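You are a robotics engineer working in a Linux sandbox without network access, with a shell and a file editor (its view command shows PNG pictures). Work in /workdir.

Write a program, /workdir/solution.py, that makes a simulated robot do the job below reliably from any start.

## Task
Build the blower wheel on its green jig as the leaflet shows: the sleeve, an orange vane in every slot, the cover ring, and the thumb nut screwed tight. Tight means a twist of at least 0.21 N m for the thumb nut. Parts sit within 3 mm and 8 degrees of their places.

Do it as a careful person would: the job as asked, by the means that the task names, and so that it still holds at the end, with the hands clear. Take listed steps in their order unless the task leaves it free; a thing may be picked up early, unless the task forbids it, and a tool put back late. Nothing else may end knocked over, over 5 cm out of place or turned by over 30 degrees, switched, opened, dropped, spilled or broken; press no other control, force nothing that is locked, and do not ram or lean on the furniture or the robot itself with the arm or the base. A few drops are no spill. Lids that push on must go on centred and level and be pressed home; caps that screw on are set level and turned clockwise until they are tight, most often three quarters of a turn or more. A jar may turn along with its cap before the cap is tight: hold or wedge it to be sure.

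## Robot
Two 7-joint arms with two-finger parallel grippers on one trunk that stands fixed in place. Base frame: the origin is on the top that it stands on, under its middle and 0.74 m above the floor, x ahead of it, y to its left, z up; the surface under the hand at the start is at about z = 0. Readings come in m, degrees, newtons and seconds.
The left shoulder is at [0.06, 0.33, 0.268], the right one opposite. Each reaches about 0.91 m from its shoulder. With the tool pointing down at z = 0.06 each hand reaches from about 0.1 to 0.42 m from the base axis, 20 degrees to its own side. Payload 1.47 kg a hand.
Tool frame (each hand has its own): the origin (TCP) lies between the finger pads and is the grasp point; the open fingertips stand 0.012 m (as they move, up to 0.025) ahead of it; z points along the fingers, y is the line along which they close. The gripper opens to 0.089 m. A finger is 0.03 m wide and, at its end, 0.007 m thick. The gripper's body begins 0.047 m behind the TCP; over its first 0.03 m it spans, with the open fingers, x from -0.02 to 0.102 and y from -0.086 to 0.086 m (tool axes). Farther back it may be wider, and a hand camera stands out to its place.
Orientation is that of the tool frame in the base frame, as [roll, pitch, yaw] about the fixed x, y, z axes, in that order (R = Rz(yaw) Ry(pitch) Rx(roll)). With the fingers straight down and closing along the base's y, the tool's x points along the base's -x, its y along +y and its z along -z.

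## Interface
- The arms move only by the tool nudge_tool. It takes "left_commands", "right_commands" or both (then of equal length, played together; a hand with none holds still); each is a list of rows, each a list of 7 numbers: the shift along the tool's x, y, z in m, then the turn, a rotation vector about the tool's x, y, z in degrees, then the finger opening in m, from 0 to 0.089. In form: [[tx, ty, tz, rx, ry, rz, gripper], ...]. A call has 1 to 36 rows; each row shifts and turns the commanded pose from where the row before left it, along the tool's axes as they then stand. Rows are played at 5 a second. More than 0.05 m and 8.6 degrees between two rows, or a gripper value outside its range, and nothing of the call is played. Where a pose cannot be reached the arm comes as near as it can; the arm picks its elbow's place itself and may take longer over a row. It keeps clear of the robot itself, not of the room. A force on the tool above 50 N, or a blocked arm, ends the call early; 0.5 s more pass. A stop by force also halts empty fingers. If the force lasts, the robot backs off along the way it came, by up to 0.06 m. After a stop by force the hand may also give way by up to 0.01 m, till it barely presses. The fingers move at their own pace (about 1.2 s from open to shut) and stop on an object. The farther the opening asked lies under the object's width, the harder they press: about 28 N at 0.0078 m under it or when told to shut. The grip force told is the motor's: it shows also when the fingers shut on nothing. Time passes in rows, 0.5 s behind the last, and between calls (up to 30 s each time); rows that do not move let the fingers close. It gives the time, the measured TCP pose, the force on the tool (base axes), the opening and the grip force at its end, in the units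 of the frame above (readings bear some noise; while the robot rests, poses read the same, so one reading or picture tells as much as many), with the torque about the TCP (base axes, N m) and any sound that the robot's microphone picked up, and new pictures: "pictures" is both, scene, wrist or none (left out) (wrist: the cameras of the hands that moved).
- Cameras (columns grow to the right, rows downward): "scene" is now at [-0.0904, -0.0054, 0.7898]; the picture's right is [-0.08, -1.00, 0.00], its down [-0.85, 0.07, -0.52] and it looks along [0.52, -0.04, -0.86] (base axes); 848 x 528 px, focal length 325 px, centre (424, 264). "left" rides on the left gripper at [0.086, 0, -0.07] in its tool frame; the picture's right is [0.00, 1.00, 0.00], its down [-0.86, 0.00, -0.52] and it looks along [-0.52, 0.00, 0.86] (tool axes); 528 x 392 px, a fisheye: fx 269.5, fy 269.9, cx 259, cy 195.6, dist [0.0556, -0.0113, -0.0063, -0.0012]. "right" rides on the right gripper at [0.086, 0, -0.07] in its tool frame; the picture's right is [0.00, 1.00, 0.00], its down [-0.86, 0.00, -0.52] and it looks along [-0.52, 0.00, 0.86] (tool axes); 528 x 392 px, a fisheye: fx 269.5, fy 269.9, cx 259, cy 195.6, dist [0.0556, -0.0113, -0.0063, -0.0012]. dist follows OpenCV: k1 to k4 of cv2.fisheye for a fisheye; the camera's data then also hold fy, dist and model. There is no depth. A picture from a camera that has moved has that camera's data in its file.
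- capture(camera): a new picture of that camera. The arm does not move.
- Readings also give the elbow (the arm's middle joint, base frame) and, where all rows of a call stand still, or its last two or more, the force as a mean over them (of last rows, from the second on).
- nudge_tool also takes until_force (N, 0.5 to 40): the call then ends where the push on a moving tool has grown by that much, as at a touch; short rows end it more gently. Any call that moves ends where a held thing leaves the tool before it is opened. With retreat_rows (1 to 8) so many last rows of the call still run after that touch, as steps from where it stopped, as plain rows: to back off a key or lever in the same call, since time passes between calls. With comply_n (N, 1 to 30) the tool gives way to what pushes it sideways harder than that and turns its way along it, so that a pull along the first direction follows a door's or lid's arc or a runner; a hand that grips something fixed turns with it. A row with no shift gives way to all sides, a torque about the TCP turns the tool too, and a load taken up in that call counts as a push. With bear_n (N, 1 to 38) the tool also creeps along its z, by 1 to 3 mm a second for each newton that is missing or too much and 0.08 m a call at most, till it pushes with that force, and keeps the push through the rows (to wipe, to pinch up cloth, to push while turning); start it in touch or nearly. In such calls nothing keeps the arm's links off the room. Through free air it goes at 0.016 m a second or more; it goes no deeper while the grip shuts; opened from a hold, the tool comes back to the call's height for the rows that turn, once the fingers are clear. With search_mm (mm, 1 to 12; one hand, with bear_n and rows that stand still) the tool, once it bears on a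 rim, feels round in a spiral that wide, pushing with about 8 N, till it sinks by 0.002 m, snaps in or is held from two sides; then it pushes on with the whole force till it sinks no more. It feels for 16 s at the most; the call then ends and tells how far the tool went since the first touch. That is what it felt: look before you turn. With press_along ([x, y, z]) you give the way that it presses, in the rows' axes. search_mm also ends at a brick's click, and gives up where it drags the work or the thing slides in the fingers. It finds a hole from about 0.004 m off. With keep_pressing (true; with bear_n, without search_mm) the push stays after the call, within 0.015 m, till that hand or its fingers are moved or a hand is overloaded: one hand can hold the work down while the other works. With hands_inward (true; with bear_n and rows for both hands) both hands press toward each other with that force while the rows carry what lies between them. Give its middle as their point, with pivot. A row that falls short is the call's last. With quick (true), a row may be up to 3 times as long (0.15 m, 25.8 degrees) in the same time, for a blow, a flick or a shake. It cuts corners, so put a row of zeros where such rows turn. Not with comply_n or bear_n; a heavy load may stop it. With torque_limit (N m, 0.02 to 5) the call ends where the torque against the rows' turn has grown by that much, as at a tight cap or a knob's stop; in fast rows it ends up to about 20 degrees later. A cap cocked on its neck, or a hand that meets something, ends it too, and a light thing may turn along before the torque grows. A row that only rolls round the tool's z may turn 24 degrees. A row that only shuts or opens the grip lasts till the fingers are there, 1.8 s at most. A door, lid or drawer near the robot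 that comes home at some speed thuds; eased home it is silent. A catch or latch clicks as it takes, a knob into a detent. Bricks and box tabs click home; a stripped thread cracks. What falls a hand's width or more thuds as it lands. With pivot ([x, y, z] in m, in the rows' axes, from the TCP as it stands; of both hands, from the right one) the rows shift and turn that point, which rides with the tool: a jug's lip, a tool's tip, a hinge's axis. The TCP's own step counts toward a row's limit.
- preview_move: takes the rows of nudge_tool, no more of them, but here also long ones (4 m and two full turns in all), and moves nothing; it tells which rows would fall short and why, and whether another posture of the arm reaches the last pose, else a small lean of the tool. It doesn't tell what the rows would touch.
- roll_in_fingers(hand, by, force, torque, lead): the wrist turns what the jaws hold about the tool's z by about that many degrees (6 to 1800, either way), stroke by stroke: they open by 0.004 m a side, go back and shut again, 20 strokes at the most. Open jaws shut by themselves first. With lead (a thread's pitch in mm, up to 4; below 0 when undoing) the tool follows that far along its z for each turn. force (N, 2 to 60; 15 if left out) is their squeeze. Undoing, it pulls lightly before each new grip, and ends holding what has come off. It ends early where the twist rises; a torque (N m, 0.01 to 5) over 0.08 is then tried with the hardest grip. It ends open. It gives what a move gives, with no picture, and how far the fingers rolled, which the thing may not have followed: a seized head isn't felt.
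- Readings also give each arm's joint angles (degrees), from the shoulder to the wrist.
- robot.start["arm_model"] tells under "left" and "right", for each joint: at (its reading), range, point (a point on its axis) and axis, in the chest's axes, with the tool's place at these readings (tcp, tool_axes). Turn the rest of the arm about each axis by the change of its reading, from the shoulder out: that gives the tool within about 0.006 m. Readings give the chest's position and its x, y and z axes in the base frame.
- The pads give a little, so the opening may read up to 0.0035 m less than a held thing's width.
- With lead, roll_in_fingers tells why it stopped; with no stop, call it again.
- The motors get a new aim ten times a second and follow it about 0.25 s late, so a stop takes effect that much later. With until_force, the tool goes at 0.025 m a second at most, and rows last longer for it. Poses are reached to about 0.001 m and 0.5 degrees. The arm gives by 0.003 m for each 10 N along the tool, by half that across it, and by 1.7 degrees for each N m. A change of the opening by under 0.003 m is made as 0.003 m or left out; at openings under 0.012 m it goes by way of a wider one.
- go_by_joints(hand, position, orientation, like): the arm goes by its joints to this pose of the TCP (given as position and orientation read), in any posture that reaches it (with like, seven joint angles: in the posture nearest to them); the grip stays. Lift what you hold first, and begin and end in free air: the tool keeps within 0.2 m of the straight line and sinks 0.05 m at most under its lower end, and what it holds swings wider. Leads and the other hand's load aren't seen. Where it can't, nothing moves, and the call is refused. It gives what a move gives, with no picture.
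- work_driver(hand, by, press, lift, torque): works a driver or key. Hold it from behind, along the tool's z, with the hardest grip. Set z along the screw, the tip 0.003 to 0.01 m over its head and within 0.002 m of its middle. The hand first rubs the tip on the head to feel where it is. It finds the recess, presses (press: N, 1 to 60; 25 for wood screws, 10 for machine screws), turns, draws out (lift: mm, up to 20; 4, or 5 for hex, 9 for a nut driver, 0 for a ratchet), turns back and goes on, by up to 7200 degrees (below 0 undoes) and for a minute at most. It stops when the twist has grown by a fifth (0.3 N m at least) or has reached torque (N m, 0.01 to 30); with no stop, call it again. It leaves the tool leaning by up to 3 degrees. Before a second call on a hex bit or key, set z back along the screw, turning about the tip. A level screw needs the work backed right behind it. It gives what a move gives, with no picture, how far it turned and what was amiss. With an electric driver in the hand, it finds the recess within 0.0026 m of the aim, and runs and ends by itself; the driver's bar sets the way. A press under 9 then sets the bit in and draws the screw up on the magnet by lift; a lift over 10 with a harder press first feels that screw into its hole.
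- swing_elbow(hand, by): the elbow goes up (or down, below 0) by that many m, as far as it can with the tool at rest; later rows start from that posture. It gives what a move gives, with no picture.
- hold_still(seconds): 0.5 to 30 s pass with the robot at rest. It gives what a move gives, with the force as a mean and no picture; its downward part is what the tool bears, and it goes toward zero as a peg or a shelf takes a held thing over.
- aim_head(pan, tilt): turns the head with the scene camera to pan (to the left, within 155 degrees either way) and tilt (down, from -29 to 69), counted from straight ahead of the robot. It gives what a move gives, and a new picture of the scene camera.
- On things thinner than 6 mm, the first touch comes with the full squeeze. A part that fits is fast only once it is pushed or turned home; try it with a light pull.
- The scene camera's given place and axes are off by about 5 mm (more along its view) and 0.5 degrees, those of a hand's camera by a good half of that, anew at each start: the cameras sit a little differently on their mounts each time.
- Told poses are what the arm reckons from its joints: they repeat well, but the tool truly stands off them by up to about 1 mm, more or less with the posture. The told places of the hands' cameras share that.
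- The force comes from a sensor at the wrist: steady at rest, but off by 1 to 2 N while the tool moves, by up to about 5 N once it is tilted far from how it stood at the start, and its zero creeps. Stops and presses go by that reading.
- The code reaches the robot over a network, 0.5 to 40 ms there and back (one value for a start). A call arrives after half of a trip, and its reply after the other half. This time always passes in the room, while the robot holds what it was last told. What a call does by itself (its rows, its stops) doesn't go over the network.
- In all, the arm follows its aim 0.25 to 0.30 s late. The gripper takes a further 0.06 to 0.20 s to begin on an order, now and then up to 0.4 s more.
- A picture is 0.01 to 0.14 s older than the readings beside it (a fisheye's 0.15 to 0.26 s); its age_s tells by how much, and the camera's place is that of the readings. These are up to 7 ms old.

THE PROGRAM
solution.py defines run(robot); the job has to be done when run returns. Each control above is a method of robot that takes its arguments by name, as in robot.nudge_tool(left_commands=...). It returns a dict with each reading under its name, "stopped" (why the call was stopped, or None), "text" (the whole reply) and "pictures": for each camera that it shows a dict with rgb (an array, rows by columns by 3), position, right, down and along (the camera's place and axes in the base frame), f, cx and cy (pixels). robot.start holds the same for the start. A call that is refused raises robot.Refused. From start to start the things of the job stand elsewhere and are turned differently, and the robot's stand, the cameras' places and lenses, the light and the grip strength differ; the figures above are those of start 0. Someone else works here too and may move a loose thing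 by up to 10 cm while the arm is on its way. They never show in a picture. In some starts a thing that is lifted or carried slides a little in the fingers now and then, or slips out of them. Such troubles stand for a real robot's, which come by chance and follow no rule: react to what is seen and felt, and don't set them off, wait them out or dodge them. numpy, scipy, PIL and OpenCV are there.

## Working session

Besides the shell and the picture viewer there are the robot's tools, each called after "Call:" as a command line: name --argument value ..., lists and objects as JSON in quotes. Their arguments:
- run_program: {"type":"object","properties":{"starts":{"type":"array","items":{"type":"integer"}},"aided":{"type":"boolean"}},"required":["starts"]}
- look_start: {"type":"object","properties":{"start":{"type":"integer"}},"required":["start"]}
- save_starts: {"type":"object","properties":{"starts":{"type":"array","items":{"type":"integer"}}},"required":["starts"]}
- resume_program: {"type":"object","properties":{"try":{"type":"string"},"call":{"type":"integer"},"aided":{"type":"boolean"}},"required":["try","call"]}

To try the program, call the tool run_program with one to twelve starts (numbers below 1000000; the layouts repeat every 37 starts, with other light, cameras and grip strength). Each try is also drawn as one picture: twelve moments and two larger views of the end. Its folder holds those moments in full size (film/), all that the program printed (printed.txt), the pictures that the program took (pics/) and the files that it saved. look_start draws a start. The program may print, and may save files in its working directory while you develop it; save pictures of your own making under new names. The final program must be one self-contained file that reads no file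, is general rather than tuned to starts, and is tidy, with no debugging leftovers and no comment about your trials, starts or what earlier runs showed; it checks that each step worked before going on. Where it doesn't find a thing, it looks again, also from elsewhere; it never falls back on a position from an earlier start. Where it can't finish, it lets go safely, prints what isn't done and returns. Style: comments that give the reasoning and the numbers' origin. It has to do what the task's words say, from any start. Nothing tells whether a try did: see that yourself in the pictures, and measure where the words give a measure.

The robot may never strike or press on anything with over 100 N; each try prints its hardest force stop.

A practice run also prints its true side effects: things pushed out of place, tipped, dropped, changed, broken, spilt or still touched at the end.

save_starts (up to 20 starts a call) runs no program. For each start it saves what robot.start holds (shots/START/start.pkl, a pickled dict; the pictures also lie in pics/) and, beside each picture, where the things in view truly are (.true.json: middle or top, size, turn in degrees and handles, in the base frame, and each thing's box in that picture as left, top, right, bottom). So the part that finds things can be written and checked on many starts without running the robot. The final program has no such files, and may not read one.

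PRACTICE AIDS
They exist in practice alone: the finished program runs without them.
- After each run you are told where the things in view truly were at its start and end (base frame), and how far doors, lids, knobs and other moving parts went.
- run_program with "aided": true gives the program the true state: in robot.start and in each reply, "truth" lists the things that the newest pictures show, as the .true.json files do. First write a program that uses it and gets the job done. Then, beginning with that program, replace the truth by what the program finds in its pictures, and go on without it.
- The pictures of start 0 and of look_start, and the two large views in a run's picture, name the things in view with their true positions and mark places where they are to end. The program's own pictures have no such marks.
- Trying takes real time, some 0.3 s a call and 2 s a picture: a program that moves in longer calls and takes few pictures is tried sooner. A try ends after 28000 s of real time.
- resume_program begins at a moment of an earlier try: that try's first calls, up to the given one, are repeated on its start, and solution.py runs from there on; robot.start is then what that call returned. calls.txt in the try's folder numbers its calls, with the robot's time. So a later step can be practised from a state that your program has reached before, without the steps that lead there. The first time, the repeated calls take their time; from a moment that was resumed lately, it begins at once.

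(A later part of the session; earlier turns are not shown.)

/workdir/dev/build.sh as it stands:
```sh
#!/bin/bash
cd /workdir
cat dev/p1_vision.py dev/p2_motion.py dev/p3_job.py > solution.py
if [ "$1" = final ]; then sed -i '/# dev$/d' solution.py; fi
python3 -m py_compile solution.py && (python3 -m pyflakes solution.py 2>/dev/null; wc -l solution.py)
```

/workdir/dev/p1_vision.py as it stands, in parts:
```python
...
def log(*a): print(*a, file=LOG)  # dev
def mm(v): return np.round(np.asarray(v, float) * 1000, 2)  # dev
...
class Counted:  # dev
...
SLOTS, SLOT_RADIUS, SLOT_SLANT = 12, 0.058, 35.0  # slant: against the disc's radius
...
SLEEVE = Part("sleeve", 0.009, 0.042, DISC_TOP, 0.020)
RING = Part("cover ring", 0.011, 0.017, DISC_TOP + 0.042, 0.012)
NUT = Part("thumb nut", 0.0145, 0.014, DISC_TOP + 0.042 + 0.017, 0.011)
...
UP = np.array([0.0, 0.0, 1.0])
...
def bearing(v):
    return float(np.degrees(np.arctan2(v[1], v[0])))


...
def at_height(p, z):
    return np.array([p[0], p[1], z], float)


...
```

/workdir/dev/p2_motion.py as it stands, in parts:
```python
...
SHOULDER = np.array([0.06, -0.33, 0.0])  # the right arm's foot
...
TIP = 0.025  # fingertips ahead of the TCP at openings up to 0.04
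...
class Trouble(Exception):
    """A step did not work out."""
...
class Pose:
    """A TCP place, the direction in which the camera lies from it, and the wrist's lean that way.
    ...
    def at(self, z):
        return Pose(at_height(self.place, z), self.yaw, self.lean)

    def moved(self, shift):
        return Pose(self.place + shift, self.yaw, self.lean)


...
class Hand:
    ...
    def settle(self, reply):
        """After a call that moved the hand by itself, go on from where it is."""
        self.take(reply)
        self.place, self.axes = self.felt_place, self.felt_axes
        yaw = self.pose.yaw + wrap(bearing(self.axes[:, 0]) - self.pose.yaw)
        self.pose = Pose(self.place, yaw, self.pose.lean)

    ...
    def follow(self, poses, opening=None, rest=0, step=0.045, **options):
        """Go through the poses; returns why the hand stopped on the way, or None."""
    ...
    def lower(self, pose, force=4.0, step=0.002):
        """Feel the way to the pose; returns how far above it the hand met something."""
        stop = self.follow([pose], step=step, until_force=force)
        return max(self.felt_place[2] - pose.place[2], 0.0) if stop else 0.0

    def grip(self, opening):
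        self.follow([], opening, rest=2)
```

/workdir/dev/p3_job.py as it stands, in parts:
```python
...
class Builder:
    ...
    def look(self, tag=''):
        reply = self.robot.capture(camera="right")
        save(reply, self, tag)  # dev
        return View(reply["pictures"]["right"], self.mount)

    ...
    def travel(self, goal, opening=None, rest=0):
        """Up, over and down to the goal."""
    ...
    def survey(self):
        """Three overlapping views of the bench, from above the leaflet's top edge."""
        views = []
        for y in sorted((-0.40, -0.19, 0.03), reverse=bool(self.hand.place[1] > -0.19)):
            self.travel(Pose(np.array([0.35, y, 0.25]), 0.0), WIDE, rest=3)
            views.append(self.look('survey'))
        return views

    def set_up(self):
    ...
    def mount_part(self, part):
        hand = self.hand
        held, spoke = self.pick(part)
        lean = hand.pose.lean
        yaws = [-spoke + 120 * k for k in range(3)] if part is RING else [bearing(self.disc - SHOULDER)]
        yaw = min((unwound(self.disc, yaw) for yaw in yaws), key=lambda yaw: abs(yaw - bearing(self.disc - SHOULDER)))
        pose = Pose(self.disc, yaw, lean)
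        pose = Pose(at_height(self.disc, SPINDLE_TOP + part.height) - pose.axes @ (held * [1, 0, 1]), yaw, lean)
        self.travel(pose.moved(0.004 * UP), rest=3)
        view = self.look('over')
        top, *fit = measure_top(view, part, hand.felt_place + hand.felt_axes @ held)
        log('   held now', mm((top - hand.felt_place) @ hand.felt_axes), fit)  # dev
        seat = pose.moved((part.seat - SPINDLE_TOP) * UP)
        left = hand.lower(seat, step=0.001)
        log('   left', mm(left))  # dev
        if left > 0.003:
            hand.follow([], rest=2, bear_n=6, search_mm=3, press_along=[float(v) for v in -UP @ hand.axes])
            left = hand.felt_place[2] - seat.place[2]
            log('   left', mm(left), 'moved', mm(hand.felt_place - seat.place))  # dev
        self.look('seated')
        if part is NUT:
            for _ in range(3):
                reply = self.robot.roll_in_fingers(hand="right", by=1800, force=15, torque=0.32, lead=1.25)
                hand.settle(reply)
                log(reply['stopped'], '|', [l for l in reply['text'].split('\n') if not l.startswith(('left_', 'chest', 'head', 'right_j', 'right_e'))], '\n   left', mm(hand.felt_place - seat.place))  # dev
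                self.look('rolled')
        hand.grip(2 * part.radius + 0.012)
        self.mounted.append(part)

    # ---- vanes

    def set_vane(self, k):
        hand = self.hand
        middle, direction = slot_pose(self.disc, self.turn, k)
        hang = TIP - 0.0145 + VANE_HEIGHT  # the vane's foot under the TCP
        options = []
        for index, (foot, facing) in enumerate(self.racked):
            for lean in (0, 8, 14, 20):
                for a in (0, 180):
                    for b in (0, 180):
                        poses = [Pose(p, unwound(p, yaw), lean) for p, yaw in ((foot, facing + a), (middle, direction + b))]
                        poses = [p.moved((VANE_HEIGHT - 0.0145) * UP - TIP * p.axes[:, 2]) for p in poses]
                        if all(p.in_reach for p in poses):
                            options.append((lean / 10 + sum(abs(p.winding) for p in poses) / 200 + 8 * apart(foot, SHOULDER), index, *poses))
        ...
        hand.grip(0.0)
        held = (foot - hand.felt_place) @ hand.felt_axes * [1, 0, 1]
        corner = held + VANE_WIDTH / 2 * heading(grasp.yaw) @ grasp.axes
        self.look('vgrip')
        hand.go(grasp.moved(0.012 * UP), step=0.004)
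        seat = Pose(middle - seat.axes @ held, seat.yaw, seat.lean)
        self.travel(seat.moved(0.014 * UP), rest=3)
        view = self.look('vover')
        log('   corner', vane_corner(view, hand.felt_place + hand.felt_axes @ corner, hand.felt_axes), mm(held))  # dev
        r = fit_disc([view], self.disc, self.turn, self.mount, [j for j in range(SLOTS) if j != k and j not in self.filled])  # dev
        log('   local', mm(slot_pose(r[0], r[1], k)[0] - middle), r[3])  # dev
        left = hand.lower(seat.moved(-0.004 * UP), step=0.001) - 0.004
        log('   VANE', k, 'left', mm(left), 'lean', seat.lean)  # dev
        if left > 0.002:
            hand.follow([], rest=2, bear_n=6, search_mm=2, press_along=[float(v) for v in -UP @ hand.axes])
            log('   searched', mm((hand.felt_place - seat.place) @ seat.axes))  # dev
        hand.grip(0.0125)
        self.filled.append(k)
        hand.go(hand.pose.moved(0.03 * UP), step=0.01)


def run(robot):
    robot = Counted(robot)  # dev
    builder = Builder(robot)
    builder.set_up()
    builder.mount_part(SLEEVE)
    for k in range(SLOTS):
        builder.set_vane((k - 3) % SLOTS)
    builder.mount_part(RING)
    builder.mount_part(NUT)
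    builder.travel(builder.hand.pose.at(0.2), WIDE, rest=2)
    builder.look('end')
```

Call:
run_program --starts '[2,0]'

```text
start 2: the program ran to its end; ended at 588 s after 216 calls; force stops 0; side effects: none; picture: runs/012_start2/film.png
truly, at the start (base frame, m): orange vane middle [0.234, -0.313, 0.027], turned 0.0 degrees; orange vane middle [0.234, -0.351, 0.027], turned 0.0 degrees; orange vane middle [0.234, -0.389, 0.027], turned 0.0 degrees; orange vane middle [0.234, -0.427, 0.027], turned 0.0 degrees; orange vane middle [0.29, -0.313, 0.027], turned 0.0 degrees; orange vane middle [0.29, -0.351, 0.027], turned 0.0 degrees; orange vane middle [0.29, -0.389, 0.027], turned 0.0 degrees; orange vane middle [0.29, -0.427, 0.027], turned 0.0 degrees; orange vane middle [0.346, -0.313, 0.027], turned 0.0 degrees; orange vane middle [0.346, -0.351, 0.027], turned 0.0 degrees; orange vane middle [0.346, -0.389, 0.027], turned 0.0 degrees; orange vane middle [0.346, -0.427, 0.027], turned 0.0 degrees; spacer sleeve middle [0.436, -0.167, 0.021], turned -161.0 degrees; cover ring middle [0.222, 0.014, 0.009], turned 101.0 degrees; thumb nut middle [0.36, 0.068, 0.007], turned -3.0 degrees; leaflet middle [0.57, -0.141, 0.133], turned -88.0 degrees
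truly, at the end (base frame, m): orange vane middle [0.277, -0.117, 0.046], turned 123.0 degrees; orange vane middle [0.248, -0.124, 0.046], turned -27.0 degrees; orange vane middle [0.273, -0.233, 0.046], turned -57.0 degrees; orange vane middle [0.302, -0.226, 0.046], turned -27.0 degrees; orange vane middle [0.324, -0.205, 0.046], turned 3.0 degrees; orange vane middle [0.333, -0.177, 0.046], turned 33.0 degrees; orange vane middle [0.326, -0.148, 0.046], turned 63.0 degrees; orange vane middle [0.306, -0.126, 0.046], turned 93.0 degrees; orange vane middle [0.226, -0.145, 0.046], turned 3.0 degrees; orange vane middle [0.217, -0.173, 0.046], turned 33.0 degrees; orange vane middle [0.224, -0.202, 0.046], turned 63.0 degrees; orange vane middle [0.245, -0.225, 0.046], turned 93.0 degrees; spacer sleeve middle [0.276, -0.175, 0.046], turned 156.0 degrees; cover ring middle [0.275, -0.175, 0.075], turned 30.0 degrees; thumb nut middle [0.275, -0.175, 0.091], turned -34.0 degrees; wheel disc middle [0.275, -0.175, 0.053], turned -92.0 degrees

start 0: the program ran to its end; ended at 472 s after 211 calls; force stops 0; side effects: none; picture: runs/012_start0/film.png
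truly, at the start (base frame, m): orange vane middle [0.184, -0.263, 0.027], turned 0.0 degrees; orange vane middle [0.184, -0.301, 0.027], turned 0.0 degrees; orange vane middle [0.184, -0.339, 0.027], turned 0.0 degrees; orange vane middle [0.184, -0.377, 0.027], turned 0.0 degrees; orange vane middle [0.24, -0.263, 0.027], turned 0.0 degrees; orange vane middle [0.24, -0.301, 0.027], turned 0.0 degrees; orange vane middle [0.24, -0.339, 0.027], turned 0.0 degrees; orange vane middle [0.24, -0.377, 0.027], turned 0.0 degrees; orange vane middle [0.296, -0.263, 0.027], turned 0.0 degrees; orange vane middle [0.296, -0.301, 0.027], turned 0.0 degrees; orange vane middle [0.296, -0.339, 0.027], turned 0.0 degrees; orange vane middle [0.296, -0.377, 0.027], turned 0.0 degrees; spacer sleeve middle [0.109, -0.231, 0.021], turned 108.0 degrees; cover ring middle [0.198, 0.066, 0.009], turned 4.0 degrees; thumb nut middle [0.345, -0.336, 0.007], turned -97.0 degrees; leaflet middle [0.504, -0.168, 0.133], turned -95.0 degrees
truly, at the end (base frame, m): orange vane middle [0.195, -0.176, 0.046], turned 95.0 degrees; orange vane middle [0.167, -0.125, 0.046], turned 35.0 degrees; orange vane middle [0.175, -0.096, 0.046], turned 5.0 degrees; orange vane middle [0.175, -0.154, 0.046], turned 65.0 degrees; orange vane middle [0.275, -0.154, 0.046], turned 5.0 degrees; orange vane middle [0.225, -0.183, 0.046], turned 125.0 degrees; orange vane middle [0.196, -0.075, 0.046], turned -25.0 degrees; orange vane middle [0.253, -0.175, 0.046], turned -25.0 degrees; orange vane middle [0.225, -0.067, 0.046], turned 125.0 degrees; orange vane middle [0.275, -0.097, 0.046], turned 65.0 degrees; orange vane middle [0.283, -0.125, 0.046], turned 35.0 degrees; orange vane middle [0.253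, -0.075, 0.046], turned 95.0 degrees; spacer sleeve middle [0.225, -0.126, 0.046], turned 71.0 degrees; cover ring middle [0.224, -0.125, 0.076], turned 32.0 degrees; thumb nut middle [0.225, -0.125, 0.098], turned -49.0 degrees; wheel disc middle [0.225, -0.125, 0.053], turned -90.0 degrees
```

```bash
cd /workdir; for s in 2 0; do echo == $s; grep -E "corner|VANE|searched" runs/012_start$s/log.txt | paste -s | sed 's/corner/\ncorner/g' | tr -s ' \t' ' '; sed -n '/sight cover/,$p' runs/012_start$s/log.txt | grep -vE "look|^  [0-9]+ t=.*q7=[-0-9.]+ $" | cut -c1-700 | sed 's/right_//g'; done
```

```text
== 2
 
corner [0.0003 0.0006] [-0.58 0. 52.9 ] VANE 9 left 5.8 lean 0 searched [-1.07 -0.92 0.2 ] 
corner [ 0.0003 -0.0006] [ 0.54 0. 52.6 ] VANE 10 left -0.2 lean 0 
corner [ 0.0004 -0.0001] [ 0.65 0. 51.8 ] VANE 11 left 6.9 lean 0 searched [-1.2 0.79 0.2 ] 
corner [ 0. -0.0006] [-0.09 0. 51.6 ] VANE 0 left 6.7 lean 0 searched [-1.33 -0.08 0.4 ] 
corner [-0.0002 -0.0003] [ 0.22 0. 52.3 ] VANE 1 left 5.9 lean 0 searched [0.48 0.42 0.5 ] 
corner [-0.0001 -0.0005] [ 0.75 0. 51.7 ] VANE 2 left 6.9 lean 0 searched [ 0.13 -0.85 -0. ] 
corner [-0.0001 0.0006] [ 3.64 0. 52.01] VANE 3 left 5.89 lean 8 searched [ 1.32 -0.34 0.22] 
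corner [0. 0.0002] [ 4.35 0. 51.9 ] VANE 4 left -0.11 lean 8 
corner [ 0.0001 -0.0002] [ 0.37 -0. 51.7 ] VANE 5 left 0.0 lean 0 
corner [-0. 0.0004] [-1.4 0. 52.8] VANE 6 left -0.0 lean 0 
corner [ 0. -0.0014] [-0.66 0. 52.6 ] VANE 7 left 6.4 lean 0 searched [ 0.08 0.41 -0. ] 
corner [ 0.0001 -0.0004] [-0.16 0. 52.3 ] VANE 8 left 5.9 lean 0 searched [ 0.64 -2.88 0.5 ]
   sight cover ring [221.65  13.15  17.  ] [0.19 0.34 0.  ] 1.0 0.98
   sight cover ring [221.84  13.48  17.  ] [-0.23 -0.43  0.  ] 1.0 0.83
   held [ 1.14  1.17 12.69] [ 0.5  -0.04 12.7 ] [1.0, 0.45] spoke -49.34233755245813
   held now [ 0.87  0.38 12.7 ] [1.0, 0.6833333333333333]
   left 0.0
   sight thumb nut [359.72  67.33  14.  ] [0.05 0.31 0.  ] 1.0 0.97
   sight thumb nut [359.78  67.64  14.  ] [ 0.16 -0.33  0.  ] 1.0 0.93
   held [-0.24 -0.42 14.6 ] [-0.42  0.27 14.6 ] [1.0, 0.95] spoke 0.0
   held now [-0.45  0.19 14.6 ] [1.0, 0.65]
  204 t=426 p=[ 275.  -175.1  120.2] y=36 l=0 e=[ 0.  -0.   7.6] F=[-0.3 -0.3  0.4] T=[ 0.04 -0.01  0.01] op=0.0287 q7=9.6 stopped in row 13 (right hand): the force on the tool changed by as much as was asked; the commanded pose now lies on the row's line, as far along as 
   left 7.6
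  205 t=432 p=[ 275.2 -175.4  119.9] y=36 l=0 e=[ 0.2 -0.3 -0.3] F=[-0.9  1.   0.2] T=[ 0.01  0.   -0.02] op=0.0287 q7=9.1 stopped in row 2 (right hand): it sank and bears again, or is held from two sides; the commanded pose is now the measured one
   left 7.3 moved [ 0.24 -0.31  7.3 ]
None | ['time_s: 495.2', 'position: [0.275, -0.175, 0.1162]', 'orientation: [179.9, 0.0, -165.1]', 'wrist_force: [0.0, -0.5, -0.5]', 'mean force: [-0.03, -0.39, -0.24]', 'ft_torque: [0.07, -0.01, 0.0]', 'opening: 0.0441', 'grip_force: 0.1', 'fingers rolled: 1100.0', 'strokes: 7'] 
   left [0.04 0.09 3.6 ]
None | ['time_s: 556.2', 'position: [0.2743, -0.175, 0.1128]', 'orientation: [-179.7, 0.4, -165.5]', 'wrist_force: [-0.3, -0.2, -0.3]', 'mean force: [-0.12, -0.32, -0.26]', 'ft_torque: [0.03, -0.04, 0.0]', 'opening: 0.0441', 'grip_force: 0.0', 'fingers rolled: 900.0', 'strokes: 6'] 
   left [-0.66  0.09  0.2 ]
the twist at the wrist rose to the torque asked for | ['time_s: 583.9', 'position: [0.275, -0.1749, 0.1113]', 'orientation: [-179.7, 0.3, -150.8]', 'wrist_force: [-0.2, -0.4, -0.2]', 'mean force: [-0.18, -0.41, -0.3]', 'ft_torque: [0.05, -0.02, 0.0]', 'opening: 0.0441', 'grip_force: 0.1', 'fingers rolled: 140.0', 'strokes: 3', 'stopped: the twist at the wrist rose to the torque asked for'] 
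   left [ 0.04  0.19 -1.3 ]
== 0
 
corner [-0.0001 0.0002] [ 0.01 0. 52.8 ] VANE 9 left 6.3 lean 0 searched [0.58 0.34 0.1 ] 
corner [ 0.0002 -0.0002] [ 0.49 0. 52.3 ] VANE 10 left 0.1 lean 0 
corner [ 0.0003 -0.0001] [ 0.28 0. 52.8 ] VANE 11 left -0.1 lean 0 
corner [-0.0001 -0.0018] [-0.15 0. 52.4 ] VANE 0 left -0.1 lean 0 
corner [-0. -0.0002] [ 0.61 0. 52.6 ] VANE 1 left 0.0 lean 0 
corner [-0.0001 -0.0003] [ 0.3 0. 52. ] VANE 2 left -0.1 lean 0 
corner [-0.0003 -0.0005] [-0.23 -0. 52.2 ] VANE 3 left 5.9 lean 0 searched [ 0.96 -0.55 0.2 ] 
corner [0.0001 0.0004] [ 4.9 0. 51.62] VANE 4 left -0.2 lean 8 
corner [ 0.0001 -0.0005] [ 6.43 0. 51.3 ] VANE 5 left 5.97 lean 14 searched [-0.66 -1.22 0.3 ] 
corner [0.0003 0. ] [ 6.59 0. 50.7 ] VANE 6 left 0.11 lean 14 
corner [0.0001 0.0006] [ 7.5 0. 51.63] VANE 7 left 6.49 lean 14 searched [ 1.02 0.33 -0.04] 
corner [-0.0006 0.0002] [ 5.46 0. 51.15] VANE 8 left 6.25 lean 14 searched [0.36 0.77 0.07]
   sight cover ring [197.49  65.58  17.  ] [ 0.05 -0.51  0.  ] 1.0 0.95
   sight cover ring [197.54  65.07  17.  ] [0.38 0.13 0.  ] 1.0 0.83
   held [ 0.46  0.74 13.  ] [ 0.5   0.05 13.  ] [0.9833333333333333, 0.3333333333333333] spoke -26.71055862068478
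   held now [ 0.46  0.31 13.  ] [0.9833333333333333, 0.4166666666666667]
   left 0.0
   sight thumb nut [ 344.53 -336.15   14.  ] [-0.73  0.37  0.  ] 0.82 0.88
   sight thumb nut [ 343.8  -335.78   14.  ] [ 0.81 -0.31  0.  ] 0.93 0.95
   held [-1.35  0.03 18.19] [-2.37  0.   18.45] [1.0, 0.85] spoke 0.0
   held now [-2.8   0.28 18.55] [1.0, 0.7833333333333333]
  200 t=427 p=[ 228.7 -120.6  122.2] y=51 l=14 e=[0.4 0.2 6.9] F=[0.4 0.8 0.9] T=[-0.04  0.07  0.03] op=0.0288 q7=13.0 stopped in row 14 (right hand): the force on the tool changed by as much as was asked; the commanded pose now lies on the row's line, as far along as 
   left 6.88
  201 t=433 p=[ 228.1 -120.4  122.3] y=51 l=14 e=[-0.6  0.2  0.1] F=[ 1.6 -0.4  0.4] T=[0.   0.07 0.02] op=0.0285 q7=13.6 stopped in row 2 (right hand): it sank and bears again, or is held from two sides; the commanded pose is now the measured one
   left 6.98 moved [-0.23  0.41  6.98]
the grip shut on nothing | ['time_s: 464.1', 'position: [0.23, -0.1189, 0.1311]', 'orientation: [-174.3, 12.3, 77.1]', 'wrist_force: [-0.2, 0.7, 1.2]', 'mean force: [0.23, 1.16, 1.69]', 'ft_torque: [0.04, 0.01, 0.01]', 'opening: 0.0', 'grip_force: 18.7', 'fingers rolled: 203.0', 'strokes: 3', 'stopped: the grip shut on nothing'] 
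   left [ 1.67  1.91 15.78]
the jaws are shut, and hold nothing | ['time_s: 466.1', 'position: [0.23, -0.1189, 0.1311]', 'orientation: [-174.3, 12.3, 77.1]', 'wrist_force: [-0.3, 0.7, 1.1]', 'mean force: [-0.25, 0.76, 1.13]', 'ft_torque: [0.02, 0.01, 0.01]', 'opening: 0.0', 'grip_force: 19.7', 'fingers rolled: 0.0', 'strokes: 0', 'stopped: the jaws are shut, and hold nothing'] 
   left [ 1.67  1.91 15.78]
the jaws are shut, and hold nothing | ['time_s: 468.2', 'position: [0.23, -0.1189, 0.1311]', 'orientation: [-174.3, 12.3, 77.1]', 'wrist_force: [-0.2, 0.6, 1.2]', 'mean force: [-0.26, 0.66, 1.11]', 'ft_torque: [0.03, 0.01, 0.01]', 'opening: 0.0', 'grip_force: 18.7', 'fingers rolled: 0.0', 'strokes: 0', 'stopped: the jaws are shut, and hold nothing'] 
   left [ 1.67  1.91 15.78]
```

View /workdir/runs/012_start2/film.png

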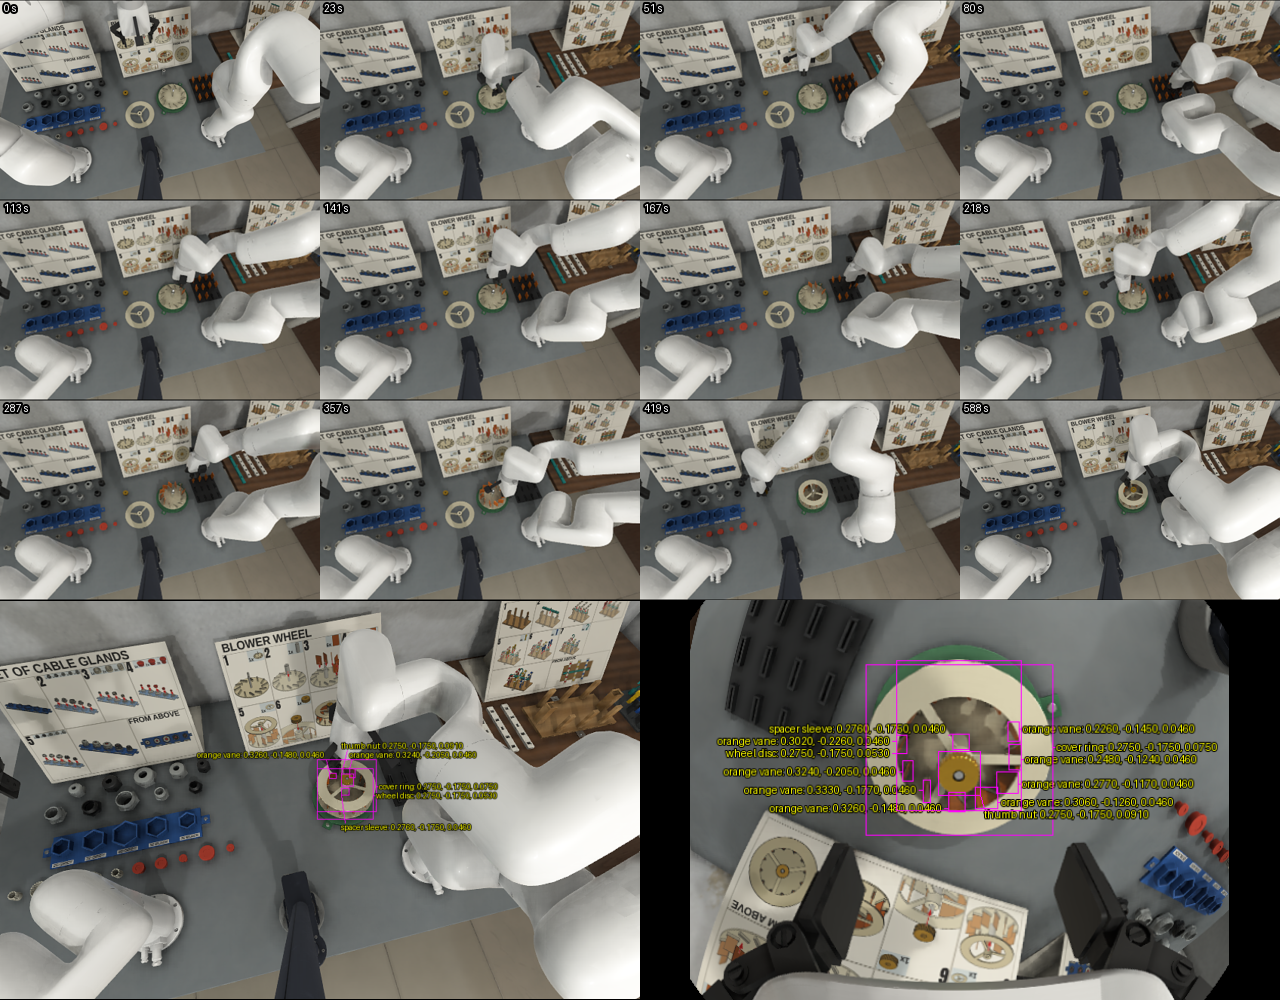

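```bash
cd /workdir; python3 - <<'E'
s=open('/workdir/dev/p3_job.py').read()
a=s.index("        if part is NUT:\n            for _ in range(3):"); b=s.index("    # ---- vanes")
s=s[:a]+'''        hand.grip(2 * part.radius + 0.012)
        self.mounted.append(part)
        return part.seat + part.height + left

    def tighten(self, top):
        hand = self.hand
        grasp = Pose(at_height(self.disc, top - 0.010 + TIP), bearing(self.disc - SHOULDER))
        self.travel(grasp.moved(0.02 * UP), 2 * NUT.radius + 0.016)
        hand.lower(grasp)
        for _ in range(4):
            reply = self.robot.roll_in_fingers(hand="right", by=1800, force=15, torque=0.32, lead=1.25)
            hand.settle(reply)
            log('   rolled', reply['stopped'], reply.get('fingers rolled'), 'left', mm(hand.felt_place[2] - grasp.place[2] + top - NUT.seat - NUT.height), hand.pose.yaw, reply['right_joint angles'][6])  # dev
            if reply["stopped"]:
                break

'''+s[b:]
s=s.replace("        left = hand.lower(seat, step=0.001)\n","        left = hand.lower(seat.moved(-0.004 * UP), step=0.001) - 0.004\n")
s=s.replace("        if left > 0.003:\n","        if left > (0.010 if part is NUT else 0.003):\n")
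s=s.replace("hand.lower(seat.moved(-0.004 * UP), step=0.001) - 0.004\n        log('   VANE'","hand.lower(seat.moved(-0.005 * UP), force=10, step=0.001) - 0.005\n        log('   VANE'")
s=s.replace("        log('   corner', vane","        if hand.opening < 0.001: raise Trouble('vane lost')  # dev\n        log('   corner', vane")
s=s.replace("        view = self.look('over')\n","        view = self.look('over')\n        if hand.opening < 0.01: raise Trouble('part lost')  # dev\n")
a=s.index("def run(robot)")
s=s[:a]+'''def run(robot):
    robot = Counted(robot)  # dev
    builder = Builder(robot)
    try:
        builder.set_up()
        builder.mount_part(SLEEVE)
        for k in range(SLOTS):
            builder.set_vane((k - 3) % SLOTS)
        builder.mount_part(RING)
        builder.tighten(builder.mount_part(NUT))
    except Trouble as trouble:
        print(trouble); log('TROUBLE', trouble)
        builder.hand.follow([builder.hand.pose.at(0.2)])
        builder.survey()
    builder.hand.follow([builder.hand.pose.at(0.2)])
    builder.look('end')
'''
open('/workdir/dev/p3_job.py','w').write(s)
E
dev/build.sh; cat > dev/rep.py <<'E'
import sys,glob,re
# short report of the logs of one run
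for f in sorted(glob.glob(f'/workdir/runs/{sys.argv[1]}_start*/log.txt'),key=lambda f:int(f.split('start')[1].split('/')[0])):
    L=open(f).read().split('\n'); out=[]; 
    for l in L:
        t=l.split()
        if not t: continue
        n=lambda s:[float(x) for x in re.findall(r'-?\d+\.?\d*(?:e-?\d+)?',s)]
        if t[0]=='corner':
            if t[1]=='None': out.append('c?')
            else:
                y,z=n(l)[:2]
                if abs(y)>0.001 or abs(z)>0.0022: out.append(f'c({y*1000:.1f},{z*1000:.1f})')
        elif t[0]=='VANE': out.append('v' if abs(float(t[3]))<1 else f'v{float(t[3]):.0f}')
        elif t[0]=='searched':
            z=n(l)[2]; out.append('s' if abs(z)<1 else f's{z:.0f}')
        elif t[0]=='held' and t[1]!='now': h=n(l)[3:6]
        elif t[0]=='held': g=n(l); out.append(f'[h{g[0]-h[0]:.1f}'+(f' fit{g[3]:.1f}' if g[3]<0.7 else '')+']')
        elif t[0]=='left': out.append(f'L{float(t[1]):.1f}')
        elif t[0]=='rolled': out.append('R'+('!' if 'torque asked' in l else '' if t[1]=='None' else l[10:60])+l.split('left')[-1].split()[0])
        elif t[0] in('TROUBLE','preview:','NOTE'): out.append('<'+l.strip()[:90]+'>')
        elif t[0]=='sight' and (n(l)[-2]<=0.4 or sum(n(l)[-2:])<=0.75): out.append('<lost '+t[1]+'>')
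    print(f.split('/')[-2].split('start')[1]+':',' '.join(out))
E
```

```text
936 solution.py
```

Call:
run_program --starts '[3,5,6,7,8,9,10,11,12,13]' --aided true

```text
start 3: the program ran to its end; ended at 536 s after 205 calls; force stops 0; side effects: none; picture: runs/013_start3/film.png
truly, at the start (base frame, m): orange vane middle [0.184, -0.313, 0.027], turned 0.0 degrees; orange vane middle [0.184, -0.351, 0.027], turned 0.0 degrees; orange vane middle [0.184, -0.389, 0.027], turned 0.0 degrees; orange vane middle [0.184, -0.427, 0.027], turned 0.0 degrees; orange vane middle [0.24, -0.313, 0.027], turned 0.0 degrees; orange vane middle [0.24, -0.351, 0.027], turned 0.0 degrees; orange vane middle [0.24, -0.389, 0.027], turned 0.0 degrees; orange vane middle [0.24, -0.427, 0.027], turned 0.0 degrees; orange vane middle [0.296, -0.313, 0.027], turned 0.0 degrees; orange vane middle [0.296, -0.351, 0.027], turned 0.0 degrees; orange vane middle [0.296, -0.389, 0.027], turned 0.0 degrees; orange vane middle [0.296, -0.427, 0.027], turned 0.0 degrees; spacer sleeve middle [0.094, -0.161, 0.021], turned -38.0 degrees; cover ring middle [0.193, 0.019, 0.009], turned -67.0 degrees; thumb nut middle [0.363, -0.023, 0.007], turned 166.0 degrees; leaflet middle [0.511, -0.074, 0.133], turned -85.0 degrees
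truly, at the end (base frame, m): orange vane middle [0.167, -0.175, 0.046], turned 36.0 degrees; orange vane middle [0.175, -0.204, 0.046], turned 65.0 degrees; orange vane middle [0.196, -0.225, 0.046], turned 95.0 degrees; orange vane middle [0.175, -0.146, 0.046], turned 5.0 degrees; orange vane middle [0.225, -0.233, 0.046], turned -55.0 degrees; orange vane middle [0.254, -0.225, 0.046], turned -25.0 degrees; orange vane middle [0.275, -0.204, 0.046], turned 5.0 degrees; orange vane middle [0.283, -0.174, 0.046], turned 35.0 degrees; orange vane middle [0.275, -0.145, 0.046], turned 65.0 degrees; orange vane middle [0.254, -0.124, 0.046], turned 95.0 degrees; orange vane middle [0.225, -0.117, 0.046], turned 125.0 degrees; orange vane middle [0.196, -0.125, 0.046], turned -25.0 degrees; spacer sleeve middle [0.225, -0.175, 0.046], turned -82.0 degrees; cover ring middle [0.225, -0.175, 0.075], turned -90.0 degrees; thumb nut middle [0.225, -0.175, 0.091], turned 35.0 degrees; wheel disc middle [0.225, -0.175, 0.053], turned -90.0 degrees

start 5: the program ran to its end; ended at 567 s after 210 calls; force stops 0; side effects: none; picture: runs/013_start5/film.png
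truly, at the start (base frame, m): orange vane middle [0.184, -0.263, 0.027], turned 0.0 degrees; orange vane middle [0.184, -0.301, 0.027], turned 0.0 degrees; orange vane middle [0.184, -0.339, 0.027], turned 0.0 degrees; orange vane middle [0.184, -0.377, 0.027], turned 0.0 degrees; orange vane middle [0.24, -0.263, 0.027], turned 0.0 degrees; orange vane middle [0.24, -0.301, 0.027], turned 0.0 degrees; orange vane middle [0.24, -0.339, 0.027], turned 0.0 degrees; orange vane middle [0.24, -0.377, 0.027], turned 0.0 degrees; orange vane middle [0.296, -0.263, 0.027], turned 0.0 degrees; orange vane middle [0.296, -0.301, 0.027], turned 0.0 degrees; orange vane middle [0.296, -0.339, 0.027], turned 0.0 degrees; orange vane middle [0.296, -0.377, 0.027], turned 0.0 degrees; spacer sleeve middle [0.064, -0.196, 0.021], turned 136.0 degrees; cover ring middle [0.29, 0.072, 0.009], turned -81.0 degrees; thumb nut middle [0.354, -0.123, 0.007], turned -58.0 degrees; leaflet middle [0.519, -0.125, 0.133], turned -90.0 degrees
truly, at the end (base frame, m): orange vane middle [0.198, -0.176, 0.046], turned 97.0 degrees; orange vane middle [0.167, -0.127, 0.046], turned 37.0 degrees; orange vane middle [0.174, -0.098, 0.046], turned 7.0 degrees; orange vane middle [0.175, -0.156, 0.046], turned 67.0 degrees; orange vane middle [0.283, -0.123, 0.046], turned 37.0 degrees; orange vane middle [0.255, -0.174, 0.046], turned -23.0 degrees; orange vane middle [0.227, -0.183, 0.046], turned 127.0 degrees; orange vane middle [0.276, -0.153, 0.046], turned 7.0 degrees; orange vane middle [0.195, -0.076, 0.046], turned -23.0 degrees; orange vane middle [0.252, -0.074, 0.046], turned 97.0 degrees; orange vane middle [0.274, -0.095, 0.046], turned 67.0 degrees; orange vane middle [0.223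, -0.067, 0.046], turned 126.0 degrees; spacer sleeve middle [0.225, -0.125, 0.046], turned 100.0 degrees; cover ring middle [0.225, -0.125, 0.075], turned -88.0 degrees; thumb nut middle [0.225, -0.125, 0.091], turned -61.0 degrees; wheel disc middle [0.225, -0.125, 0.053], turned -88.0 degrees

start 6: the program ran to its end; ended at 534 s after 208 calls; force stops 0; side effects: none; picture: runs/013_start6/film.png
truly, at the start (base frame, m): orange vane middle [0.234, -0.363, 0.027], turned 0.0 degrees; orange vane middle [0.234, -0.401, 0.027], turned 0.0 degrees; orange vane middle [0.234, -0.439, 0.027], turned 0.0 degrees; orange vane middle [0.234, -0.477, 0.027], turned 0.0 degrees; orange vane middle [0.29, -0.363, 0.027], turned 0.0 degrees; orange vane middle [0.29, -0.401, 0.027], turned 0.0 degrees; orange vane middle [0.29, -0.439, 0.027], turned 0.0 degrees; orange vane middle [0.29, -0.477, 0.027], turned 0.0 degrees; orange vane middle [0.346, -0.363, 0.027], turned 0.0 degrees; orange vane middle [0.346, -0.401, 0.027], turned 0.0 degrees; orange vane middle [0.346, -0.439, 0.027], turned 0.0 degrees; orange vane middle [0.346, -0.477, 0.027], turned 0.0 degrees; spacer sleeve middle [0.199, -0.116, 0.021], turned -164.0 degrees; cover ring middle [0.317, -0.033, 0.009], turned 8.0 degrees; thumb nut middle [0.413, -0.407, 0.007], turned -93.0 degrees; leaflet middle [0.557, -0.143, 0.133], turned -84.0 degrees
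truly, at the end (base frame, m): orange vane middle [0.274, -0.167, 0.046], turned 126.0 degrees; orange vane middle [0.277, -0.283, 0.046], turned -54.0 degrees; orange vane middle [0.305, -0.275, 0.046], turned -24.0 degrees; orange vane middle [0.325, -0.195, 0.046], turned 66.0 degrees; orange vane middle [0.326, -0.253, 0.046], turned 6.0 degrees; orange vane middle [0.333, -0.223, 0.046], turned 36.0 degrees; orange vane middle [0.303, -0.174, 0.046], turned 96.0 degrees; orange vane middle [0.224, -0.197, 0.046], turned 6.0 degrees; orange vane middle [0.245, -0.175, 0.046], turned -24.0 degrees; orange vane middle [0.217, -0.226, 0.046], turned 36.0 degrees; orange vane middle [0.226, -0.255, 0.046], turned 66.0 degrees; orange vane middle [0.247, -0.276, 0.046], turned 97.0 degrees; spacer sleeve middle [0.276, -0.225, 0.046], turned 141.0 degrees; cover ring middle [0.275, -0.225, 0.075], turned 31.0 degrees; thumb nut middle [0.275, -0.225, 0.091], turned -61.0 degrees; wheel disc middle [0.275, -0.225, 0.053], turned -89.0 degrees

start 7: the program ran to its end; ended at 584 s after 211 calls; force stops 0; side effects: none; picture: runs/013_start7/film.png
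truly, at the start (base frame, m): orange vane middle [0.184, -0.213, 0.027], turned 0.0 degrees; orange vane middle [0.184, -0.251, 0.027], turned 0.0 degrees; orange vane middle [0.184, -0.289, 0.027], turned 0.0 degrees; orange vane middle [0.184, -0.327, 0.027], turned 0.0 degrees; orange vane middle [0.24, -0.213, 0.027], turned 0.0 degrees; orange vane middle [0.24, -0.251, 0.027], turned 0.0 degrees; orange vane middle [0.24, -0.289, 0.027], turned 0.0 degrees; orange vane middle [0.24, -0.327, 0.027], turned 0.0 degrees; orange vane middle [0.296, -0.213, 0.027], turned 0.0 degrees; orange vane middle [0.296, -0.251, 0.027], turned 0.0 degrees; orange vane middle [0.296, -0.289, 0.027], turned 0.0 degrees; orange vane middle [0.296, -0.327, 0.027], turned 0.0 degrees; spacer sleeve middle [0.112, -0.189, 0.021], turned 175.0 degrees; cover ring middle [0.29, 0.129, 0.009], turned 47.0 degrees; thumb nut middle [0.289, -0.394, 0.007], turned -160.0 degrees; leaflet middle [0.517, -0.081, 0.133], turned -90.0 degrees
truly, at the end (base frame, m): orange vane middle [0.167, -0.077, 0.046], turned 36.0 degrees; orange vane middle [0.195, -0.026, 0.046], turned 156.0 degrees; orange vane middle [0.211, -0.128, 0.045], turned 91.0 degrees; orange vane middle [0.194, -0.115, 0.039], turned 70.0 degrees; orange vane middle [0.283, -0.074, 0.046], turned 36.0 degrees; orange vane middle [0.276, -0.102, 0.046], turned 7.0 degrees; orange vane middle [0.255, -0.125, 0.046], turned -23.0 degrees; orange vane middle [0.228, -0.132, 0.046], turned 127.0 degrees; orange vane middle [0.174, -0.048, 0.046], turned 7.0 degrees; orange vane middle [0.223, -0.018, 0.046], turned 127.0 degrees; orange vane middle [0.253, -0.024, 0.046], turned 97.0 degrees; orange vane middle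 [0.274, -0.045, 0.046], turned 67.0 degrees; spacer sleeve middle [0.225, -0.075, 0.046], turned 173.0 degrees; cover ring middle [0.225, -0.075, 0.075], turned 32.0 degrees; thumb nut middle [0.225, -0.075, 0.091], turned -37.0 degrees; wheel disc middle [0.225, -0.075, 0.053], turned -88.0 degrees

start 8: the program ran to its end; ended at 395 s after 208 calls; force stops 0; side effects: none; picture: runs/013_start8/film.png
truly, at the start (base frame, m): orange vane middle [0.234, -0.363, 0.027], turned 0.0 degrees; orange vane middle [0.234, -0.401, 0.027], turned 0.0 degrees; orange vane middle [0.234, -0.439, 0.027], turned 0.0 degrees; orange vane middle [0.234, -0.477, 0.027], turned 0.0 degrees; orange vane middle [0.29, -0.363, 0.027], turned 0.0 degrees; orange vane middle [0.29, -0.401, 0.027], turned 0.0 degrees; orange vane middle [0.29, -0.439, 0.027], turned 0.0 degrees; orange vane middle [0.29, -0.477, 0.027], turned 0.0 degrees; orange vane middle [0.346, -0.363, 0.027], turned 0.0 degrees; orange vane middle [0.346, -0.401, 0.027], turned 0.0 degrees; orange vane middle [0.346, -0.439, 0.027], turned 0.0 degrees; orange vane middle [0.346, -0.477, 0.027], turned 0.0 degrees; spacer sleeve middle [0.43, -0.243, 0.021], turned 110.0 degrees; cover ring middle [0.257, -0.025, 0.009], turned -163.0 degrees; thumb nut middle [0.118, -0.258, 0.007], turned 40.0 degrees; small black dome nut middle [0.455, 0.14, 0.012], turned -82.0 degrees
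truly, at the end (base frame, m): 
a move was cut short (the arm fell short)

start 9: the program ran to its end; ended at 389 s after 197 calls; force stops 0; side effects: none; picture: runs/013_start9/film.png
truly, at the start (base frame, m): orange vane middle [0.184, -0.313, 0.027], turned 0.0 degrees; orange vane middle [0.184, -0.351, 0.027], turned 0.0 degrees; orange vane middle [0.184, -0.389, 0.027], turned 0.0 degrees; orange vane middle [0.184, -0.427, 0.027], turned 0.0 degrees; orange vane middle [0.24, -0.313, 0.027], turned 0.0 degrees; orange vane middle [0.24, -0.351, 0.027], turned 0.0 degrees; orange vane middle [0.24, -0.389, 0.027], turned 0.0 degrees; orange vane middle [0.24, -0.427, 0.027], turned 0.0 degrees; orange vane middle [0.296, -0.313, 0.027], turned 0.0 degrees; orange vane middle [0.296, -0.351, 0.027], turned 0.0 degrees; orange vane middle [0.296, -0.389, 0.027], turned 0.0 degrees; orange vane middle [0.296, -0.427, 0.027], turned 0.0 degrees; spacer sleeve middle [0.381, -0.421, 0.021], turned 21.0 degrees; cover ring middle [0.281, 0.044, 0.009], turned -137.0 degrees; thumb nut middle [0.114, -0.222, 0.007], turned -53.0 degrees; leaflet middle [0.523, -0.168, 0.133], turned -89.0 degrees
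truly, at the end (base frame, m): orange vane middle [0.166, -0.174, 0.046], turned 35.0 degrees; orange vane middle [0.174, -0.204, 0.046], turned 65.0 degrees; orange vane middle [0.195, -0.226, 0.046], turned 95.0 degrees; orange vane middle [0.175, -0.146, 0.046], turned 5.0 degrees; orange vane middle [0.224, -0.233, 0.046], turned -55.0 degrees; orange vane middle [0.254, -0.225, 0.046], turned -25.0 degrees; orange vane middle [0.275, -0.204, 0.046], turned 5.0 degrees; orange vane middle [0.283, -0.175, 0.046], turned 35.0 degrees; orange vane middle [0.275, -0.146, 0.046], turned 65.0 degrees; orange vane middle [0.253, -0.124, 0.046], turned 95.0 degrees; orange vane middle [0.225, -0.117, 0.046], turned 125.0 degrees; orange vane middle [0.195, -0.125, 0.046], turned -25.0 degrees; spacer sleeve middle [0.225, -0.175, 0.046], turned 77.0 degrees; cover ring middle [0.224, -0.175, 0.076], turned 147.0 degrees; thumb nut middle [0.114, -0.222, 0.007], turned -53.0 degrees; small black dome nut middle [0.405, 0.19, 0.012], turned -82.0 degrees
a move was cut short (stopped in row 29 (right hand): the arm was blocked (arm near the robot's body); the commanded pose is now the measured one)

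start 10: the program ran to its end; ended at 562 s after 217 calls; force stops 0; side effects: none; picture: runs/013_start10/film.png
truly, at the start (base frame, m): orange vane middle [0.234, -0.363, 0.027], turned 0.0 degrees; orange vane middle [0.234, -0.401, 0.027], turned 0.0 degrees; orange vane middle [0.234, -0.439, 0.027], turned 0.0 degrees; orange vane middle [0.234, -0.477, 0.027], turned 0.0 degrees; orange vane middle [0.29, -0.363, 0.027], turned 0.0 degrees; orange vane middle [0.29, -0.401, 0.027], turned 0.0 degrees; orange vane middle [0.29, -0.439, 0.027], turned 0.0 degrees; orange vane middle [0.29, -0.477, 0.027], turned 0.0 degrees; orange vane middle [0.346, -0.363, 0.027], turned 0.0 degrees; orange vane middle [0.346, -0.401, 0.027], turned 0.0 degrees; orange vane middle [0.346, -0.439, 0.027], turned 0.0 degrees; orange vane middle [0.346, -0.477, 0.027], turned 0.0 degrees; spacer sleeve middle [0.428, -0.393, 0.021], turned 72.0 degrees; cover ring middle [0.349, -0.023, 0.009], turned -64.0 degrees; thumb nut middle [0.41, -0.171, 0.007], turned -112.0 degrees; leaflet middle [0.566, -0.188, 0.133], turned -91.0 degrees
truly, at the end (base frame, m): orange vane middle [0.273, -0.167, 0.046], turned 127.0 degrees; orange vane middle [0.277, -0.283, 0.046], turned -53.0 degrees; orange vane middle [0.306, -0.274, 0.046], turned -23.0 degrees; orange vane middle [0.324, -0.195, 0.046], turned 67.0 degrees; orange vane middle [0.327, -0.252, 0.046], turned 7.0 degrees; orange vane middle [0.333, -0.223, 0.046], turned 37.0 degrees; orange vane middle [0.302, -0.174, 0.046], turned 97.0 degrees; orange vane middle [0.224, -0.198, 0.046], turned 7.0 degrees; orange vane middle [0.245, -0.176, 0.046], turned -23.0 degrees; orange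 vane middle [0.217, -0.227, 0.046], turned 37.0 degrees; orange vane middle [0.226, -0.256, 0.046], turned 67.0 degrees; orange vane middle [0.248, -0.276, 0.046], turned 97.0 degrees; spacer sleeve middle [0.275, -0.225, 0.046], turned -175.0 degrees; cover ring middle [0.276, -0.225, 0.075], turned -89.0 degrees; thumb nut middle [0.275, -0.225, 0.091], turned -128.0 degrees; wheel disc middle [0.275, -0.225, 0.053], turned -88.0 degrees

start 11: the program ran to its end; ended at 98 s after 50 calls; force stops 0; side effects: none; picture: runs/013_start11/film.png
truly, at the start (base frame, m): orange vane middle [0.234, -0.313, 0.027], turned 0.0 degrees; orange vane middle [0.234, -0.351, 0.027], turned 0.0 degrees; orange vane middle [0.234, -0.389, 0.027], turned 0.0 degrees; orange vane middle [0.234, -0.427, 0.027], turned 0.0 degrees; orange vane middle [0.29, -0.313, 0.027], turned 0.0 degrees; orange vane middle [0.29, -0.351, 0.027], turned 0.0 degrees; orange vane middle [0.29, -0.389, 0.027], turned 0.0 degrees; orange vane middle [0.29, -0.427, 0.027], turned 0.0 degrees; orange vane middle [0.346, -0.313, 0.027], turned 0.0 degrees; orange vane middle [0.346, -0.351, 0.027], turned 0.0 degrees; orange vane middle [0.346, -0.389, 0.027], turned 0.0 degrees; orange vane middle [0.346, -0.427, 0.027], turned 0.0 degrees; spacer sleeve middle [0.422, -0.23, 0.021], turned 78.0 degrees; cover ring middle [0.312, 0.036, 0.009], turned 83.0 degrees; thumb nut middle [0.421, -0.13, 0.007], turned -155.0 degrees; leaflet middle [0.569, -0.175, 0.133], turned -90.0 degrees
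truly, at the end (base frame, m): orange vane middle [0.234, -0.313, 0.027], turned 0.0 degrees; orange vane middle [0.234, -0.351, 0.027], turned 0.0 degrees; orange vane middle [0.234, -0.389, 0.027], turned 0.0 degrees; orange vane middle [0.234, -0.427, 0.027], turned 0.0 degrees; orange vane middle [0.29, -0.313, 0.027], turned 0.0 degrees; orange vane middle [0.29, -0.351, 0.027], turned 0.0 degrees; orange vane middle [0.29, -0.389, 0.027], turned 0.0 degrees; orange vane middle [0.29, -0.427, 0.027], turned 0.0 degrees; orange vane middle [0.346, -0.313, 0.027], turned 0.0 degrees; orange vane middle [0.346, -0.351, 0.027], turned 0.0 degrees; orange vane middle [0.346, -0.389, 0.027], turned 0.0 degrees; orange vane middle [0.346, -0.427, 0.027], turned 0.0 degrees; spacer sleeve middle [0.275, -0.175, 0.046], turned 59.0 degrees; cover ring middle [0.312, 0.036, 0.009], turned 83.0 degrees; thumb nut middle [0.421, -0.13, 0.007], turned -155.0 degrees; small black gland body middle [0.388, 0.215, 0.015], turned -102.0 degrees
a move was cut short (stopped in row 3 (right hand): the held thing left the tool; the commanded pose is now the measured one)

start 12: the program ran to its end; ended at 570 s after 210 calls; force stops 0; side effects: none; picture: runs/013_start12/film.png
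truly, at the start (base frame, m): orange vane middle [0.234, -0.313, 0.027], turned 0.0 degrees; orange vane middle [0.234, -0.351, 0.027], turned 0.0 degrees; orange vane middle [0.234, -0.389, 0.027], turned 0.0 degrees; orange vane middle [0.234, -0.427, 0.027], turned 0.0 degrees; orange vane middle [0.29, -0.313, 0.027], turned 0.0 degrees; orange vane middle [0.29, -0.351, 0.027], turned 0.0 degrees; orange vane middle [0.29, -0.389, 0.027], turned 0.0 degrees; orange vane middle [0.29, -0.427, 0.027], turned 0.0 degrees; orange vane middle [0.346, -0.313, 0.027], turned 0.0 degrees; orange vane middle [0.346, -0.351, 0.027], turned 0.0 degrees; orange vane middle [0.346, -0.389, 0.027], turned 0.0 degrees; orange vane middle [0.346, -0.427, 0.027], turned 0.0 degrees; spacer sleeve middle [0.404, -0.075, 0.021], turned 59.0 degrees; cover ring middle [0.306, 0.057, 0.009], turned 85.0 degrees; thumb nut middle [0.423, -0.327, 0.007], turned 117.0 degrees; leaflet middle [0.577, -0.185, 0.133], turned -88.0 degrees
truly, at the end (base frame, m): orange vane middle [0.277, -0.117, 0.046], turned 123.0 degrees; orange vane middle [0.248, -0.124, 0.046], turned -27.0 degrees; orange vane middle [0.273, -0.233, 0.046], turned -57.0 degrees; orange vane middle [0.302, -0.226, 0.046], turned -27.0 degrees; orange vane middle [0.324, -0.206, 0.046], turned 3.0 degrees; orange vane middle [0.333, -0.177, 0.046], turned 33.0 degrees; orange vane middle [0.327, -0.148, 0.046], turned 63.0 degrees; orange vane middle [0.306, -0.126, 0.046], turned 93.0 degrees; orange vane middle [0.226, -0.144, 0.046], turned 3.0 degrees; orange vane middle [0.217, -0.173, 0.046], turned 33.0 degrees; orange vane middle [0.223, -0.202, 0.046], turned 63.0 degrees; orange vane middle [0.244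, -0.224, 0.046], turned 93.0 degrees; spacer sleeve middle [0.275, -0.175, 0.046], turned 59.0 degrees; cover ring middle [0.275, -0.175, 0.075], turned 25.0 degrees; thumb nut middle [0.275, -0.175, 0.091], turned -158.0 degrees; wheel disc middle [0.275, -0.175, 0.053], turned -92.0 degrees

start 13: the program ran to its end; ended at 554 s after 209 calls; force stops 0; side effects: none; picture: runs/013_start13/film.png
truly, at the start (base frame, m): orange vane middle [0.184, -0.263, 0.027], turned 0.0 degrees; orange vane middle [0.184, -0.301, 0.027], turned 0.0 degrees; orange vane middle [0.184, -0.339, 0.027], turned 0.0 degrees; orange vane middle [0.184, -0.377, 0.027], turned 0.0 degrees; orange vane middle [0.24, -0.263, 0.027], turned 0.0 degrees; orange vane middle [0.24, -0.301, 0.027], turned 0.0 degrees; orange vane middle [0.24, -0.339, 0.027], turned 0.0 degrees; orange vane middle [0.24, -0.377, 0.027], turned 0.0 degrees; orange vane middle [0.296, -0.263, 0.027], turned 0.0 degrees; orange vane middle [0.296, -0.301, 0.027], turned 0.0 degrees; orange vane middle [0.296, -0.339, 0.027], turned 0.0 degrees; orange vane middle [0.296, -0.377, 0.027], turned 0.0 degrees; spacer sleeve middle [0.336, -0.218, 0.021], turned 1.0 degrees; cover ring middle [0.269, 0.096, 0.009], turned 105.0 degrees; thumb nut middle [0.28, -0.442, 0.007], turned -106.0 degrees; leaflet middle [0.514, -0.134, 0.133], turned -94.0 degrees
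truly, at the end (base frame, m): orange vane middle [0.196, -0.175, 0.046], turned 95.0 degrees; orange vane middle [0.167, -0.124, 0.046], turned 34.0 degrees; orange vane middle [0.175, -0.095, 0.046], turned 5.0 degrees; orange vane middle [0.175, -0.154, 0.046], turned 65.0 degrees; orange vane middle [0.275, -0.154, 0.046], turned 5.0 degrees; orange vane middle [0.225, -0.183, 0.046], turned 125.0 degrees; orange vane middle [0.196, -0.074, 0.046], turned -25.0 degrees; orange vane middle [0.254, -0.175, 0.046], turned -26.0 degrees; orange vane middle [0.226, -0.067, 0.046], turned 125.0 degrees; orange vane middle [0.275, -0.096, 0.046], turned 64.0 degrees; orange vane middle [0.283, -0.125, 0.046], turned 35.0 degrees; orange vane middle [0.254, -0.075, 0.046], turned 95.0 degrees; spacer sleeve middle [0.225, -0.125, 0.046], turned 7.0 degrees; cover ring middle [0.225, -0.124, 0.075], turned 149.0 degrees; thumb nut middle [0.225, -0.125, 0.091], turned 25.0 degrees; wheel disc middle [0.225, -0.125, 0.053], turned -90.0 degrees
```

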